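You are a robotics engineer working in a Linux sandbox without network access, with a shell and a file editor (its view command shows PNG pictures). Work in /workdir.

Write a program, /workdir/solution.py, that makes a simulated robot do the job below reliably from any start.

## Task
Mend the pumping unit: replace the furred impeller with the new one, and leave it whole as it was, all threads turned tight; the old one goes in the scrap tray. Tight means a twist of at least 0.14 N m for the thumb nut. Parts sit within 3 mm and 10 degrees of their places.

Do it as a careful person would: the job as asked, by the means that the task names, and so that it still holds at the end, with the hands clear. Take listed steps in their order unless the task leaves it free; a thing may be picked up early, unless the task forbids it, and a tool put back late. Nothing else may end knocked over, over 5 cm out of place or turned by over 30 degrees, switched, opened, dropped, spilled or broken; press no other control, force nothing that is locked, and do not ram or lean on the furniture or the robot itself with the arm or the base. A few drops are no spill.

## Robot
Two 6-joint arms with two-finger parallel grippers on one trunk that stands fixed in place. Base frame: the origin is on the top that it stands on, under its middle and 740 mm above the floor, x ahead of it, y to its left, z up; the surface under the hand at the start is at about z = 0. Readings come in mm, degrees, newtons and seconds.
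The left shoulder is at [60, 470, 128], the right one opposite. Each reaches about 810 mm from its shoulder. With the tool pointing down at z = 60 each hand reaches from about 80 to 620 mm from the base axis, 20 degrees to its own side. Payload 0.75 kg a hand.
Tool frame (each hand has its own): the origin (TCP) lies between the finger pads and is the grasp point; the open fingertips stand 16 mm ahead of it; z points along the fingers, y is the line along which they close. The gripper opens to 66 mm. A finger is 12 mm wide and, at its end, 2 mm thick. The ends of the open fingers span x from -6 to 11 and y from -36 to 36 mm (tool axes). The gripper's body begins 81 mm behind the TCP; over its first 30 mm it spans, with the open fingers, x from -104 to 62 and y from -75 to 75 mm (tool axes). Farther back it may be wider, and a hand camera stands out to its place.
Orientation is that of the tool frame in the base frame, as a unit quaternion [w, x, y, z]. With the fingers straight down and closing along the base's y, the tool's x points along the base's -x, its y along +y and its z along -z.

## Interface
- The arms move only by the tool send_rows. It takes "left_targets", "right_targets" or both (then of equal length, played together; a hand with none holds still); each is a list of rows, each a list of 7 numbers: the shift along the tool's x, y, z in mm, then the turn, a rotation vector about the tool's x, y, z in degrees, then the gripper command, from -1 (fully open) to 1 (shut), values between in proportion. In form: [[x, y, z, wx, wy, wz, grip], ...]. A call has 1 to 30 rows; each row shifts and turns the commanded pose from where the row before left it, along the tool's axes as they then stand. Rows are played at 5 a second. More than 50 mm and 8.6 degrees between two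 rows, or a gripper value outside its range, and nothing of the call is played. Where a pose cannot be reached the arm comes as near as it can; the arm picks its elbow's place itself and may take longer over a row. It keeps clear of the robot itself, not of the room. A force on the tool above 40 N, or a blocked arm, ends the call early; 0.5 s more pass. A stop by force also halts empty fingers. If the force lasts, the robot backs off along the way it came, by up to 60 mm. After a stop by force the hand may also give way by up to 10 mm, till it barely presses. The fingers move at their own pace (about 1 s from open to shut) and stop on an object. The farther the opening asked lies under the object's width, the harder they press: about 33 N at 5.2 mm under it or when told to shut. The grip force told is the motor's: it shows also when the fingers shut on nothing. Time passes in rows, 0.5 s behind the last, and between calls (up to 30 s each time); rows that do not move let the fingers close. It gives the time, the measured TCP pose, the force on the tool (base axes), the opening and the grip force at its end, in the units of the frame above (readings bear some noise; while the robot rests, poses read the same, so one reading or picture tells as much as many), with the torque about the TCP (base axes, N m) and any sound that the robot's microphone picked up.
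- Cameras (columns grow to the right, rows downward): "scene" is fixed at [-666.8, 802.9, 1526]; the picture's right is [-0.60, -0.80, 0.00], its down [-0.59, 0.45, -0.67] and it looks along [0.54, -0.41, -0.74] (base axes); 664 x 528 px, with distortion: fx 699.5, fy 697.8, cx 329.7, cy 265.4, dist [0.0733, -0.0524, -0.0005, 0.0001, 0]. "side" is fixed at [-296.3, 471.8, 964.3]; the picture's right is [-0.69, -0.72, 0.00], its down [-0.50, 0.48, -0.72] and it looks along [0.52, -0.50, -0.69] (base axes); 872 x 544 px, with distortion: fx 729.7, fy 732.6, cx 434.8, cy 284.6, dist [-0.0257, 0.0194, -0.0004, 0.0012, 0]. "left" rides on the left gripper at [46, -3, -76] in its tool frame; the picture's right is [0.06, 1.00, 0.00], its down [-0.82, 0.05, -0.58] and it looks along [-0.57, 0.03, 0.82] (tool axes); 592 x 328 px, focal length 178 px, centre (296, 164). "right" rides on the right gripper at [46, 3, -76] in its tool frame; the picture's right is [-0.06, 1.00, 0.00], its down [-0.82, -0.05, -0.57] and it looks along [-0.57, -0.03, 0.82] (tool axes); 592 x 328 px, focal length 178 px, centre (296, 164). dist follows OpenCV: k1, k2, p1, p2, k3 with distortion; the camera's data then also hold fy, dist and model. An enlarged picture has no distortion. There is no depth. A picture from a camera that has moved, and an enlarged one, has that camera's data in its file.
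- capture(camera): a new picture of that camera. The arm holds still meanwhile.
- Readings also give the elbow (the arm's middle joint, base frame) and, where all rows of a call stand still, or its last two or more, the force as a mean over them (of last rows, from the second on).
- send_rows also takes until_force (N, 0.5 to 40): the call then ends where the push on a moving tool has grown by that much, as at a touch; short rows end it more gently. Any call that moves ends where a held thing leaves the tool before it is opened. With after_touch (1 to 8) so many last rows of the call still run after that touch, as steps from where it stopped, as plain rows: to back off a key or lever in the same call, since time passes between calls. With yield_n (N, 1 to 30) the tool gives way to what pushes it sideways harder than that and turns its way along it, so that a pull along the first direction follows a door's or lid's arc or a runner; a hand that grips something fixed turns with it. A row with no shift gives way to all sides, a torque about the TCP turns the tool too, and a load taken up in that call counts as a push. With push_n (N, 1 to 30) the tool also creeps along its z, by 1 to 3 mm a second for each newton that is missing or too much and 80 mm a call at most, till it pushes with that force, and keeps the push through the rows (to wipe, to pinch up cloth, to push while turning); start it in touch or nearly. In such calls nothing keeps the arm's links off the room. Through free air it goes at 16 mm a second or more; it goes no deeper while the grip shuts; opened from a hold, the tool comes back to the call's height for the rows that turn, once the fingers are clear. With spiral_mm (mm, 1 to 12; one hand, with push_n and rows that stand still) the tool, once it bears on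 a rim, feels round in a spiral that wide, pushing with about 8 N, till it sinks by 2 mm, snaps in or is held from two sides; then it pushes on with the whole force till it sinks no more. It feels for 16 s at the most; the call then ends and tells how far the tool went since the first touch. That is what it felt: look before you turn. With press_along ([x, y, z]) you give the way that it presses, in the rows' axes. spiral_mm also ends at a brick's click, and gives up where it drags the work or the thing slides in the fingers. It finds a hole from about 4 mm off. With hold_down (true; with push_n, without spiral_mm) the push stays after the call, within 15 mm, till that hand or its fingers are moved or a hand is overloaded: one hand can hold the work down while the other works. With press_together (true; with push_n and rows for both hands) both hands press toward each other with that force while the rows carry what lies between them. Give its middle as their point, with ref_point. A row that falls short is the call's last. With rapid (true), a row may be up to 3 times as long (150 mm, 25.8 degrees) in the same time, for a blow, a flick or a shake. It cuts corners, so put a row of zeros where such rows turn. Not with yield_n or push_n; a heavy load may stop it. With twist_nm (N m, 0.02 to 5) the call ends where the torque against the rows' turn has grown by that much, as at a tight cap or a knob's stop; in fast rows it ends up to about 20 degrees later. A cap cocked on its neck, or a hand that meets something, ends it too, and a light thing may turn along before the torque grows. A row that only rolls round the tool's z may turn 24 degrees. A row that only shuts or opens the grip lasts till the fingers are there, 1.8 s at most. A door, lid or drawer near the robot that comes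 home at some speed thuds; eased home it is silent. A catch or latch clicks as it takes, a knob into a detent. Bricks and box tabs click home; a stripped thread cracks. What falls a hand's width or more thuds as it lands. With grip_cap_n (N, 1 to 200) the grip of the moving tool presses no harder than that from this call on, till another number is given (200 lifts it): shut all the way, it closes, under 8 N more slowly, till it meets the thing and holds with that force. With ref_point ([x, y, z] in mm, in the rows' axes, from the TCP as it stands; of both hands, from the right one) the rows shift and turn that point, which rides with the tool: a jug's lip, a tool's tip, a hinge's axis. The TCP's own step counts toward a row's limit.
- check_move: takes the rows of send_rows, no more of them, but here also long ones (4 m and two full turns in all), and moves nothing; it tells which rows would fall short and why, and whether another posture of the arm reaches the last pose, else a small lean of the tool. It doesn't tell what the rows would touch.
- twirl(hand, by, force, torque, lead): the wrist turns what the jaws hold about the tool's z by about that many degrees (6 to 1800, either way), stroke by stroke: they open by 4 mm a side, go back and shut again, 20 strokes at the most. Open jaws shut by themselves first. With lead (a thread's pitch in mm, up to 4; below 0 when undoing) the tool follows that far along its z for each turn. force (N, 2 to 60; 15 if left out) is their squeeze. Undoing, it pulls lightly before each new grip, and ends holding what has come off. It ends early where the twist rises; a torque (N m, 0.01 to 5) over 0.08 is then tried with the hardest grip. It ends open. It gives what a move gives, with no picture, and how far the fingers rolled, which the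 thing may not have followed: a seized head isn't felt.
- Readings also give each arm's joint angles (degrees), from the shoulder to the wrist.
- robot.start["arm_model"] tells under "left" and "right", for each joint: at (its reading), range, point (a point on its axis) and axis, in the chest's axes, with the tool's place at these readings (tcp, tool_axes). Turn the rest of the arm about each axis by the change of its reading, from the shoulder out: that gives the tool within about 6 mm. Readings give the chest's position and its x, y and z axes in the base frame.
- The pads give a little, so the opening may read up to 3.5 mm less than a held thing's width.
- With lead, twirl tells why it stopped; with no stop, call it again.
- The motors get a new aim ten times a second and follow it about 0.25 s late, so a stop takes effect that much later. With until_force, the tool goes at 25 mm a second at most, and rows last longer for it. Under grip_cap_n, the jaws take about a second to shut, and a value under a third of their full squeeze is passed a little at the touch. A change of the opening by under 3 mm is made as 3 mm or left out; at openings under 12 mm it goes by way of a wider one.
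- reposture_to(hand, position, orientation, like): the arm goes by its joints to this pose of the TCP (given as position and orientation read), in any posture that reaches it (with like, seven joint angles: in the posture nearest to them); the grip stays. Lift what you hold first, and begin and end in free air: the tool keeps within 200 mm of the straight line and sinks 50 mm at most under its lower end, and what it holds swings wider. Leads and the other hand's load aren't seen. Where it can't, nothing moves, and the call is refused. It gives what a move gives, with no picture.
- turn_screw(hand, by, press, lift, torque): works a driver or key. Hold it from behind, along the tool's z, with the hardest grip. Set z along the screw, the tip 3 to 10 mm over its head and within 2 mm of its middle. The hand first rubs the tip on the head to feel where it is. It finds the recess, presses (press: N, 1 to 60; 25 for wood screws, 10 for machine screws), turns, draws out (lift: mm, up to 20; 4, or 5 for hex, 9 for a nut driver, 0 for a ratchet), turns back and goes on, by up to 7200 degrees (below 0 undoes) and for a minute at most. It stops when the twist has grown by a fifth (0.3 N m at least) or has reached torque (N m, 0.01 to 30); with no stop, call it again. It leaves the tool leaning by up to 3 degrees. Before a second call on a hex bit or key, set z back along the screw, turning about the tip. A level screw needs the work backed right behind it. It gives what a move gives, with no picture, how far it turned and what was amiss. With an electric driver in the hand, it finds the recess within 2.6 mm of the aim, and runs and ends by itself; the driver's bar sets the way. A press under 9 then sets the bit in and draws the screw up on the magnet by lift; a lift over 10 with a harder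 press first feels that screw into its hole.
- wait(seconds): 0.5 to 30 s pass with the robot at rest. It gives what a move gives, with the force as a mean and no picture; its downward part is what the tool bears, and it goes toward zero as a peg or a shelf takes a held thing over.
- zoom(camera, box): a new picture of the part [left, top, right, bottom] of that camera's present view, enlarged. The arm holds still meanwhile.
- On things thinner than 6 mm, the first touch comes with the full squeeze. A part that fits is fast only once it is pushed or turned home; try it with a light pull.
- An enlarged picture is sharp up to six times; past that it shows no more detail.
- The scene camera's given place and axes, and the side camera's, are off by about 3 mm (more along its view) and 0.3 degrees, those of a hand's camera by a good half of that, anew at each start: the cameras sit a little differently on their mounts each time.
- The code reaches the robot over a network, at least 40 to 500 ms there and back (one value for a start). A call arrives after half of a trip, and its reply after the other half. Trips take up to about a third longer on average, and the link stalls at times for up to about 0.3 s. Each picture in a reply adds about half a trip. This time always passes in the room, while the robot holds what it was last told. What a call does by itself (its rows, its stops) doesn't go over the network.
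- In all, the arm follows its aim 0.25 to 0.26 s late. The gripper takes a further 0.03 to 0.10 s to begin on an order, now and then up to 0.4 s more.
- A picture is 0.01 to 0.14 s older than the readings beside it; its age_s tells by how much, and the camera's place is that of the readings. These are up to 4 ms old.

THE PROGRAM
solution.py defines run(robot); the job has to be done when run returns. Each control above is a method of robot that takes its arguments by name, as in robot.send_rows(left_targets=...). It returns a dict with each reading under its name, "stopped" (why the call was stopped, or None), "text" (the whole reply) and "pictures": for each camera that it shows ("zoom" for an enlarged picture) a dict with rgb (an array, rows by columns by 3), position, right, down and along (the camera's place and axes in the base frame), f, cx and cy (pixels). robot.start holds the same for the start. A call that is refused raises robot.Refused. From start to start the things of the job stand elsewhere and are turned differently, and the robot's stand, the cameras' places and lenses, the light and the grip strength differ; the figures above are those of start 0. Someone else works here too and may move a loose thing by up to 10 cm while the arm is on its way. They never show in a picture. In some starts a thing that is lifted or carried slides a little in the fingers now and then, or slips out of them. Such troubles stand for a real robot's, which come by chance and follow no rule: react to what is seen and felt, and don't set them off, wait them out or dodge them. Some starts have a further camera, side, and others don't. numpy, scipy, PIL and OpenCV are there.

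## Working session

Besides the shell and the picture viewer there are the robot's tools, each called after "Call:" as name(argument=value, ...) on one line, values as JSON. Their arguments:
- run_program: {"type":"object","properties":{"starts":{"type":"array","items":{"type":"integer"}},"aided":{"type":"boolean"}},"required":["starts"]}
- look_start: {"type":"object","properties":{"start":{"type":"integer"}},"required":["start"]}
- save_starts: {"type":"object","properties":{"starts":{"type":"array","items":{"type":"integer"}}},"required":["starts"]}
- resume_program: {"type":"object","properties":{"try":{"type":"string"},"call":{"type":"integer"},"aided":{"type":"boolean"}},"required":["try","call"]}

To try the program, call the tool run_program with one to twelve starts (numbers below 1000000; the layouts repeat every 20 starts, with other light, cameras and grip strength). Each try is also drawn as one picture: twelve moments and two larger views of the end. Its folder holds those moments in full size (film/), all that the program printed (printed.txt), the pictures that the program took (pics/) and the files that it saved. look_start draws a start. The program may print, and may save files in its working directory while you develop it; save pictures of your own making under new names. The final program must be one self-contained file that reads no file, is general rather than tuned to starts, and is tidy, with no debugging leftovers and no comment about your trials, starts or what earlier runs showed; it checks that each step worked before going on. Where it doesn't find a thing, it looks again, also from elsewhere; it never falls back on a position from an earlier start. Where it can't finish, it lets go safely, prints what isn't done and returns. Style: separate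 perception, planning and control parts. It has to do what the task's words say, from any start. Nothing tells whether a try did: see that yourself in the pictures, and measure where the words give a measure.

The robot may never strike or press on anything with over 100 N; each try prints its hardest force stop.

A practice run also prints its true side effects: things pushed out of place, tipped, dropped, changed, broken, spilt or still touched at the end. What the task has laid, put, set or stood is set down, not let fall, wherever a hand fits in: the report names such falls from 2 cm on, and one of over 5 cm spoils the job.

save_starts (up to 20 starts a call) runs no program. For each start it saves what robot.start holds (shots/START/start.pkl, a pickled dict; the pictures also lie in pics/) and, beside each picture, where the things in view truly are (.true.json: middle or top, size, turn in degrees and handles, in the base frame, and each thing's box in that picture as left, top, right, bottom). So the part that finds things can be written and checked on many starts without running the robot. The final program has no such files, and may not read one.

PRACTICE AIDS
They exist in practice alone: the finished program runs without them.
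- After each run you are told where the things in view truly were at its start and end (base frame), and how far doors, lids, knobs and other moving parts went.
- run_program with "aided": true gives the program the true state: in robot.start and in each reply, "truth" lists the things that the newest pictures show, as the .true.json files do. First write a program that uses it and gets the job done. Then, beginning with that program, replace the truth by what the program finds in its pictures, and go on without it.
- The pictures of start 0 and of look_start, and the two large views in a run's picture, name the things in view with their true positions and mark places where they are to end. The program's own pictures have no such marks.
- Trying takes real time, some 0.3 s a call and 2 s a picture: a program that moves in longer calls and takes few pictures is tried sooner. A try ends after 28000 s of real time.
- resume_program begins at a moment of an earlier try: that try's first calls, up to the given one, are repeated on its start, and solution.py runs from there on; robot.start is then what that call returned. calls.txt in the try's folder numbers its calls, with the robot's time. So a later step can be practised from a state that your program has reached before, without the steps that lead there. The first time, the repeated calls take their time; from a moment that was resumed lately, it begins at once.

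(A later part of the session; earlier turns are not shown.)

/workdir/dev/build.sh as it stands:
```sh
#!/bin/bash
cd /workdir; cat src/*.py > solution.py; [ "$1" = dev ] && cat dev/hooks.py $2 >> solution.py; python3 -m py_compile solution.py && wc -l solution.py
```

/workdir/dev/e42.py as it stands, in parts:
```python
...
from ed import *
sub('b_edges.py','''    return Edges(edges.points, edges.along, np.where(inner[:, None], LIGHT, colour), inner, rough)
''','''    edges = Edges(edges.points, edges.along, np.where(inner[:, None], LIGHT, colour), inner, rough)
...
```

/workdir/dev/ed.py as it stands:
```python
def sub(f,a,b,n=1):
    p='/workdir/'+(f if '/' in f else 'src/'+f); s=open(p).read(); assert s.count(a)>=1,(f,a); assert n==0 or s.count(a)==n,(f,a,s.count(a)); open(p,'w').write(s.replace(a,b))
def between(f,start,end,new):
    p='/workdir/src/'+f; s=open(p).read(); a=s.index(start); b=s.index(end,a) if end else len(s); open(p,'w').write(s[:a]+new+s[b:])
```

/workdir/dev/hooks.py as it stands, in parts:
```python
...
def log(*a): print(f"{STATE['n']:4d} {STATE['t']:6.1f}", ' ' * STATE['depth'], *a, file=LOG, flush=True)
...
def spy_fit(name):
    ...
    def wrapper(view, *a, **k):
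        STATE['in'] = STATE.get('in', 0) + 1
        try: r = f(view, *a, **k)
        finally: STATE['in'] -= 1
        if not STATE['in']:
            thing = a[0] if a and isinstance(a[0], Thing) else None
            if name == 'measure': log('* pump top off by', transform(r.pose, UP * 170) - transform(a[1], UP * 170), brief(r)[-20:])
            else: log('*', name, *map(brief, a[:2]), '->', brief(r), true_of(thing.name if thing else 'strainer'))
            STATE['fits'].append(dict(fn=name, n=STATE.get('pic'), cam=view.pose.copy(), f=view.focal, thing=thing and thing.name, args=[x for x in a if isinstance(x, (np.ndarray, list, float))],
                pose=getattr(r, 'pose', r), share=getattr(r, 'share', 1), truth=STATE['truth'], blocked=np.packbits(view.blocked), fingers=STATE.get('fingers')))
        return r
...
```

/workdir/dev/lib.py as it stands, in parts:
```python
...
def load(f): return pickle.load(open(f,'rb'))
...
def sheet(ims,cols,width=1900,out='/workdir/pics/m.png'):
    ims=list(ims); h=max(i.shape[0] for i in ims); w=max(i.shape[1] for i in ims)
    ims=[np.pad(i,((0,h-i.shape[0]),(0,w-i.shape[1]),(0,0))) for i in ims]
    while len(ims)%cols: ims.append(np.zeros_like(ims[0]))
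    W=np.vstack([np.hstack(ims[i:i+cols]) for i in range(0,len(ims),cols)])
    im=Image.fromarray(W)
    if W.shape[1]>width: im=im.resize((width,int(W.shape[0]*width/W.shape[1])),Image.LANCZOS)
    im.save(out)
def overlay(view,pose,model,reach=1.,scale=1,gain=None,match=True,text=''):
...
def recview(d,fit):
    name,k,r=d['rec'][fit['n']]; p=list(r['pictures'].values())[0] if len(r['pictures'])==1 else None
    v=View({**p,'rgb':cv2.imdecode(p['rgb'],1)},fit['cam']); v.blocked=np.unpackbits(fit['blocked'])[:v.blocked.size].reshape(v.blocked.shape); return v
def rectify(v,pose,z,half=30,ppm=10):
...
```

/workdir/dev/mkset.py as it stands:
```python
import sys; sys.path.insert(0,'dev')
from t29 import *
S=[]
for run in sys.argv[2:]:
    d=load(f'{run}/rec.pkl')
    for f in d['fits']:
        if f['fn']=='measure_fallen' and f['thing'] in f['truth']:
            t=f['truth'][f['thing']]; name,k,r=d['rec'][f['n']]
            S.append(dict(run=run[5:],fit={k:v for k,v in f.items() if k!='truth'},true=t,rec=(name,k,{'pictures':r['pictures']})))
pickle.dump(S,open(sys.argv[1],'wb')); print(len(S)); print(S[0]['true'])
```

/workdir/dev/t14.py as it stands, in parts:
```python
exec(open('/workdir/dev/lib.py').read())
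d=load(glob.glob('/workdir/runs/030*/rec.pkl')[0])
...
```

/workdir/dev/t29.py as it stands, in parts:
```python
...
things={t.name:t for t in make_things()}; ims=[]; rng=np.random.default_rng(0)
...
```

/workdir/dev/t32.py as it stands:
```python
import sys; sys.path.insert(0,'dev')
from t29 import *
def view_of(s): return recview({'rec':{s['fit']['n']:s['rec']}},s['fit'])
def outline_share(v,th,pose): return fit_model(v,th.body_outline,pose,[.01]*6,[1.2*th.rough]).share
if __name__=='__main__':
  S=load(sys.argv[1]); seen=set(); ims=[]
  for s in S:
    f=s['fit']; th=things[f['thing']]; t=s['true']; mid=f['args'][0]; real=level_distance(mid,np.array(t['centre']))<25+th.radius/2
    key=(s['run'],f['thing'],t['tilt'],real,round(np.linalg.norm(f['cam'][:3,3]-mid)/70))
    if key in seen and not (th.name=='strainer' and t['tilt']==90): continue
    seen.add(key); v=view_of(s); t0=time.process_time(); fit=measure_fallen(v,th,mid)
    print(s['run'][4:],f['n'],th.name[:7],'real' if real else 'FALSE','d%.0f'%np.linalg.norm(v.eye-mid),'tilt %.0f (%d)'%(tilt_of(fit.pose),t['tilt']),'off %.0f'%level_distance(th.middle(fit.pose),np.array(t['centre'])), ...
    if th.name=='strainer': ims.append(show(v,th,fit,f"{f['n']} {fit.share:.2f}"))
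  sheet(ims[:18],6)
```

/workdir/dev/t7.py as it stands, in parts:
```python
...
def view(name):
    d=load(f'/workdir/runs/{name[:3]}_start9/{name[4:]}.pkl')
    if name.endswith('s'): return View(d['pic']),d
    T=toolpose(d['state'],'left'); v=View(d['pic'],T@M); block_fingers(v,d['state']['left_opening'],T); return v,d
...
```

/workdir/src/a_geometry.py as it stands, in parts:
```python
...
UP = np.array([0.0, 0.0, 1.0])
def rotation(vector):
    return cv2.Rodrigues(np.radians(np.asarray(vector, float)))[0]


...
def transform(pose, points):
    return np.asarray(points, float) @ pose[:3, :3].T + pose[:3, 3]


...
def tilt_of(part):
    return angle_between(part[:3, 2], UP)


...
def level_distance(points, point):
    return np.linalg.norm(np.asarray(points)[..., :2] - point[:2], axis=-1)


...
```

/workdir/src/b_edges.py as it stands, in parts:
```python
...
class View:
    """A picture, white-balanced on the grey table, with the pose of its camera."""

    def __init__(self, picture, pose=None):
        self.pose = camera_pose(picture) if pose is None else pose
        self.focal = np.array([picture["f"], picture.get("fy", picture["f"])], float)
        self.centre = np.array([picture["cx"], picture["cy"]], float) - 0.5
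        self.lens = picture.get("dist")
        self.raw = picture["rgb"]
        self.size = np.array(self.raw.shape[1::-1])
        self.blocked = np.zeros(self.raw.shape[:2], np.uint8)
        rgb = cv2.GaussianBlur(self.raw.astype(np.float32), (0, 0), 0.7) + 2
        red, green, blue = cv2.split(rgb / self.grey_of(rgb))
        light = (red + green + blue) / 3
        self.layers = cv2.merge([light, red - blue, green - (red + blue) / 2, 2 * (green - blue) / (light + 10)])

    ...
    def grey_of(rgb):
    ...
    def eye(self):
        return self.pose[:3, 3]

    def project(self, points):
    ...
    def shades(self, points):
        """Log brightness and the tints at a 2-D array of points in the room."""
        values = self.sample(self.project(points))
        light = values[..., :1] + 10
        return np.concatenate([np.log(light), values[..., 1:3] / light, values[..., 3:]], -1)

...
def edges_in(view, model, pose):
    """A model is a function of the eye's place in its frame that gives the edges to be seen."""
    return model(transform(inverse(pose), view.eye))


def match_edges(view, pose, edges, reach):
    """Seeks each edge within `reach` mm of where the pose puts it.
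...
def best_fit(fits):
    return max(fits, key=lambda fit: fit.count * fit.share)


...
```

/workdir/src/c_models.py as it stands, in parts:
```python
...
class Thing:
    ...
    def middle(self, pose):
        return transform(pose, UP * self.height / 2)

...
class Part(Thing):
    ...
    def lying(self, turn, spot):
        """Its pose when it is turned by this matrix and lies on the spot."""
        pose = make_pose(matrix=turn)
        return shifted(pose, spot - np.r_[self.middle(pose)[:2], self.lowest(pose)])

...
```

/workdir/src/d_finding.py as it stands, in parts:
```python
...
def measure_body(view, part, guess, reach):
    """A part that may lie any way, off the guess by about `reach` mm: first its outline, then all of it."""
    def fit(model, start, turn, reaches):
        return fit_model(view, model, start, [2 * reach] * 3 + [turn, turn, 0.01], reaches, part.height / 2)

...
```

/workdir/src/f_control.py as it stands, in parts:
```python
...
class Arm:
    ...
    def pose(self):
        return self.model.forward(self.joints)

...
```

View /workdir/pics/m.png

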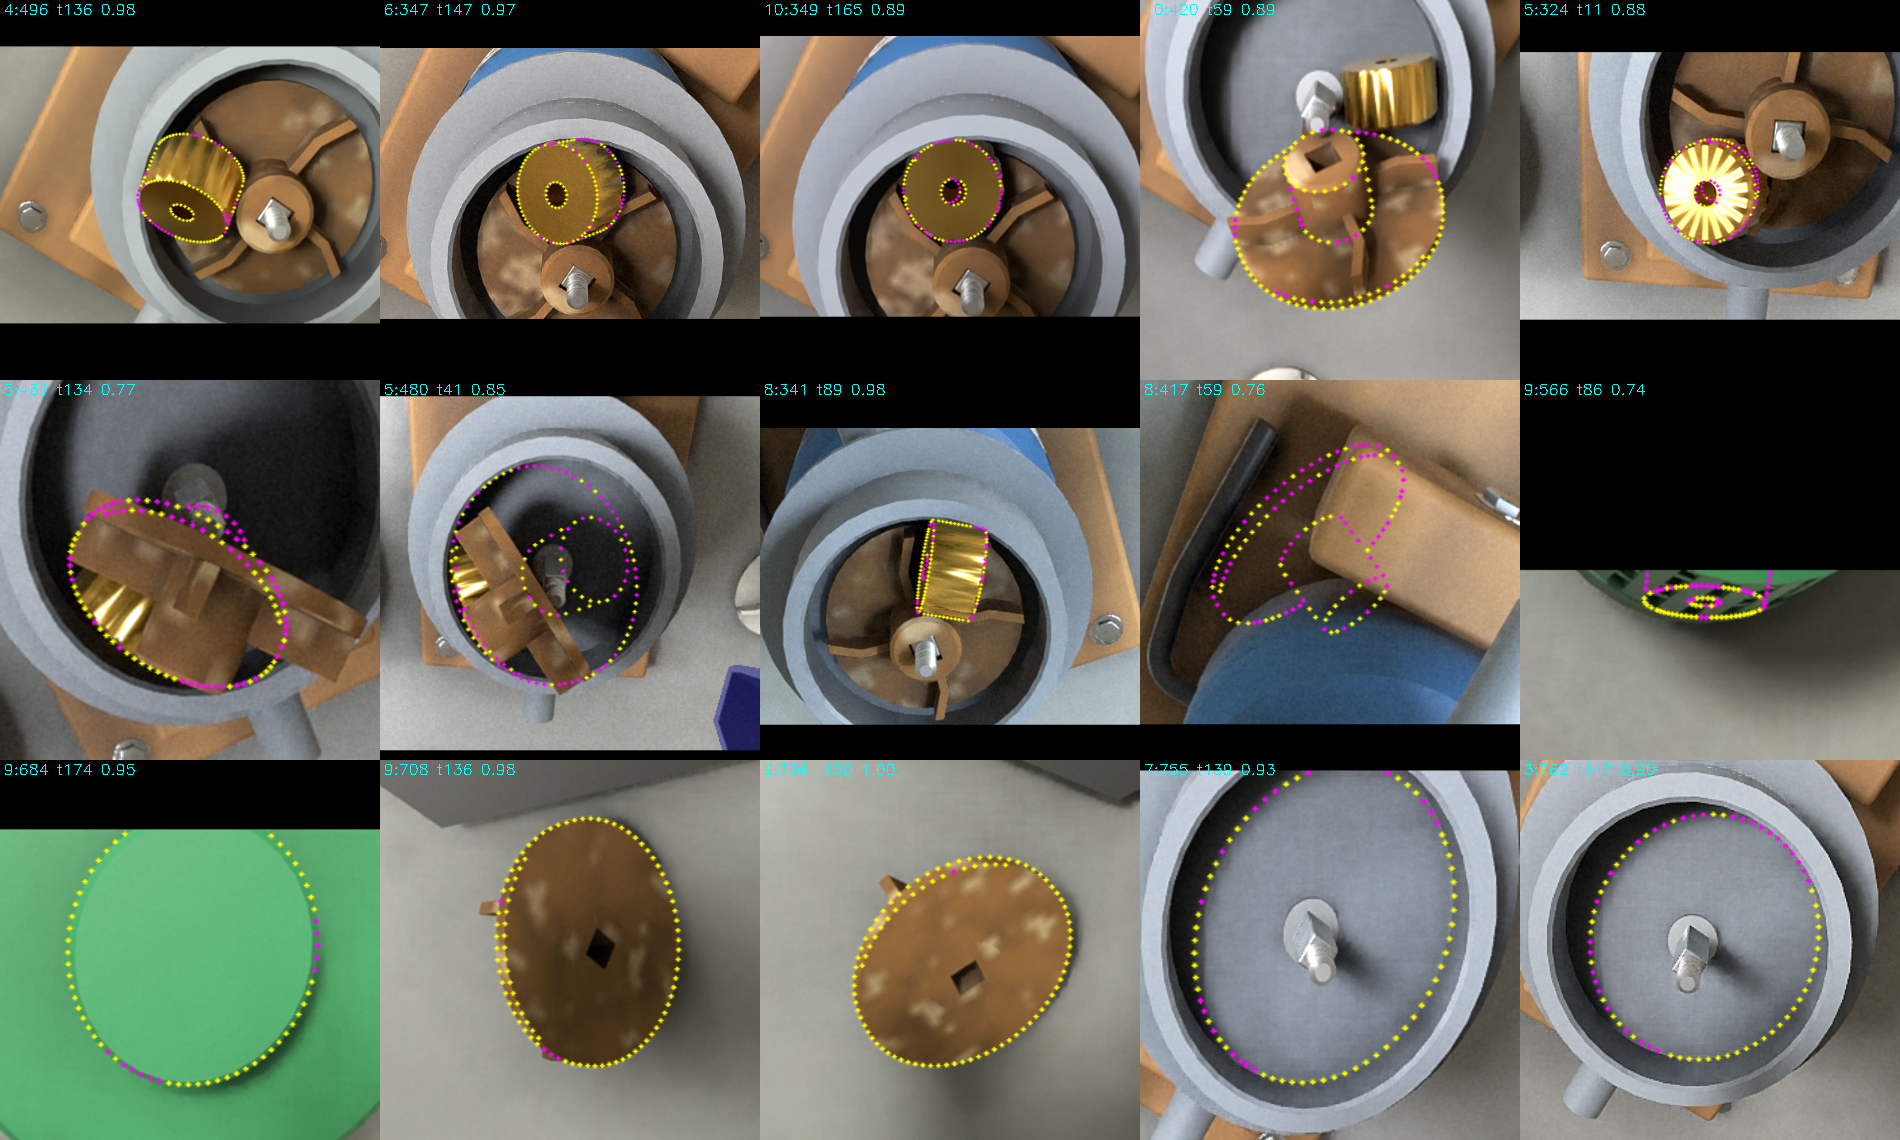

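```bash
cd /workdir; cat > dev/e45.py <<'EOF'
import sys; sys.path.insert(0,'dev')
from ed import *
sub('b_edges.py','''    """A picture, white-balanced on the grey table, with the pose of its camera."""

    def __init__(self, picture, pose=None):''','''    """A picture with the pose of its camera, white-balanced on `grey` or else on the table in it."""

    def __init__(self, picture, pose=None, grey=None):''')
sub('b_edges.py','''        red, green, blue = cv2.split(rgb / self.grey_of(rgb))
''','''        self.grey = self.grey_of(rgb) if grey is None else grey
        red, green, blue = cv2.split(rgb / self.grey)
''')
sub('dev/lib.py',"cv2.imdecode(p['rgb'],1)},fit['cam']);","cv2.imdecode(p['rgb'],1)},fit['cam'],fit.get('grey'));")
sub('dev/hooks.py',"f=view.focal,","f=view.focal, grey=view.grey,")
sub('dev/mkset.py',"            S.append(","""            m=max(i for i in range(f['n']) if d['rec'][i] and d['rec'][i][0]=='capture' and d['rec'][i][1]['camera']==k['camera'])
            p=d['rec'][m][2]['pictures'][k['camera']]; V=View({**p,'rgb':cv2.imdecode(p['rgb'],1)}); f['grey']=V.grey; f['level']=np.percentile(V.layers[:150,:,0],60)
            S.append(""")
sub('dev/mkset.py',"and f['thing'] in f['truth']:\n            t=f['truth'][f['thing']];","and d['rec'][f['n']][0]=='zoom' and (f['share']>.6 or f['thing'] in f['truth']):\n            t=f['truth'].get(f['thing']);")
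EOF
python3 dev/e45.py; python3 dev/mkset.py dev/set2.pkl runs/042_start* runs/041_start2[379] | head -1; cat > dev/t35.py <<'EOF'
import sys; sys.path.insert(0,'dev')
from t32 import *
R={}
for s in load('dev/set2.pkl'):
    f=s['fit']; t=s['true']; th=things[f['thing']]; pose=f['pose']
    if t is None or f['share']<.55: continue
    real=level_distance(th.middle(pose),np.array(t['centre']))<22; v=view_of(s)
    e=edges_in(v,th.body_outline,pose); c=UP*th.height/2; pts=transform(pose,c+.75*(e.points-c))
    sh=np.nanmedian(v.shades(pts[None])[0],0); sh[0]-=np.log(f['level']+10)
    ct=match_edges(v,pose,e,1.2*th.rough)[2]
    R.setdefault((th.name,real),[]).append([*sh,np.nanmedian(ct),f['share']])
for k in sorted(R):
    a=np.array(R[k]); print(k,len(a)); print(np.nanpercentile(a,[0,10,50,90,100],axis=0).T)
EOF
python3 dev/t35.py 2>/dev/null | tr -d '\n' | sed "s/('/\n('/g; s/  */ /g"
```

```text
951

('furred impeller', np.False_) 2[[-0.95 -0.94 -0.93 -0.92 -0.92] [ 0.5 0.5 0.5 0.5 0.5 ] [-0.01 -0.01 -0.01 -0.01 -0.01] [ 0.47 0.47 0.48 0.49 0.49] [ 0.04 0.05 0.06 0.07 0.07] [ 0.56 0.58 0.66 0.74 0.76]]
('furred impeller', np.True_) 29[[-1.1 -0.79 -0.53 -0.39 -0.3 ] [-0.02 0.35 0.53 0.56 0.57] [-0.02 -0.02 -0.01 -0.01 0. ] [ 0.01 0.37 0.5 0.53 0.56] [ 0.07 0.08 0.28 0.35 0.37] [ 0.64 0.69 0.82 0.95 0.98]]
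('inlet cover', np.False_) 139[[-1.32 -0.89 -0.73 -0.5 -0.36] [-0.26 -0.08 0.27 0.62 1.09] [-0.46 -0.14 -0.01 0.04 0.52] [-0.13 0.01 0.22 0.53 0.82] [ 0.02 0.03 0.06 0.53 0.75] [ 0.55 0.57 0.66 0.78 0.85]]
('inlet cover', np.True_) 34[[-1.37 -0.98 -0.78 -0.6 -0.48] [-0.09 -0.08 -0.07 -0.02 0.03] [-0.02 -0.02 -0.02 -0.01 0. ] [-0.13 -0.12 -0.1 -0.05 0.04] [ 0.02 0.05 0.2 0.37 0.53] [ 0.56 0.63 0.7 0.89 0.95]]
('new impeller', np.False_) 4[[-0.78 -0.7 -0.49 -0.48 -0.48] [-0.13 -0.13 0.15 0.53 0.58] [-0.02 -0.02 -0.01 -0.01 -0.01] [-0.15 -0.15 0.13 0.51 0.56] [ 0.06 0.08 0.18 0.27 0.28] [ 0.64 0.64 0.67 0.72 0.73]]
('new impeller', np.True_) 9[[ 0.06 0.09 0.23 0.35 0.41] [-0.02 -0.02 0.03 0.03 0.03] [-0. 0. 0. 0.01 0.01] [-0.01 -0. 0.04 0.04 0.04] [ 0.38 0.39 0.44 0.54 0.6 ] [ 0.94 0.95 0.96 0.98 0.99]]
('strainer', np.True_) 95[[-1.5 -1.25 -0.89 -0.33 -0.24] [-0.37 -0.28 -0.23 -0.19 -0.17] [ 0.27 0.42 0.5 0.55 0.58] [ 0.37 0.63 0.77 0.84 0.89] [ 0.14 0.23 0.3 0.34 0.36] [ 0.55 0.77 0.92 0.99 1. ]]
('thumb nut', np.False_) 107[[-1.59 -1.09 -0.73 -0.35 0.04] [-0.19 -0.1 0.51 0.57 0.69] [-0.02 -0.02 -0.01 0.37 0.44] [ 0.34 0.44 0.51 0.65 0.79] [ 0.01 0.02 0.05 0.15 0.21] [ 0.55 0.56 0.61 0.71 0.94]]
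('thumb nut', np.True_) 55[[-0.93 -0.73 -0.51 -0.4 0.04] [ 0.48 0.65 0.81 0.84 0.86] [-0.01 0.1 0.13 0.14 0.14] [ 0.47 0.89 1.06 1.1 1.12] [ 0.03 0.19 0.24 0.29 0.31] [ 0.64 0.81 0.92 0.98 1. ]]
```

```bash
cd /workdir; cat > dev/t36.py <<'EOF'
import sys; sys.path.insert(0,'dev')
from t32 import *
th=things['inlet cover']; ims=[]
th.drums=((26,29.3,0,4.4),(15.9,36,4.4,8.4),(15.9,21.1,8.4,24.5))
for s in load('dev/set2.pkl'):
    f=s['fit']
    if (s['run'][9:],f['n']) in (('10',240),('2',305),('3',244),('3',239),('2',301),('10',235)):
        v=view_of(s); c=th.middle(f['pose']); ray=c-v.eye; c=v.eye+ray*(13-v.eye[2])/ray[2]; th.pose=np.eye(4)
        fit=best_fit(measure_body(v,th,th.lying(rotation([180,0,0]),c*[1,1,0]+[x,y,0]),4) for x in (-4,0,4) for y in (-4,0,4))
        im=overlay(v,fit.pose,th.body_edges,reach=1.2,gain=400/np.percentile(v.raw,80)); c=th.middle(fit.pose); r=int(44*v.focal[0]/np.linalg.norm(c-v.eye)); x,y=np.clip(v.project(c),0,v.size).astype(int)
        ims.append(cv2.resize(np.pad(im,((r,r),(r,r),(0,0)))[y:y+2*r,x:x+2*r],(620,620))); print(fit.pose[2,3],tilt_of(fit.pose),fit.share)
sheet(ims,3)
EOF
python3 dev/t36.py
```

```text
21.736474014642113 179.3139458771693 0.8232323232323232
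24.921943323521386 179.70142538756318 0.92
25.049388815049326 179.549074491114 0.8291457286432161
25.174160587139713 179.31867468564045 0.88
20.589456302235835 175.34983686767023 0.8469387755102041
24.799350206132658 179.76370532935525 0.8636363636363636
```

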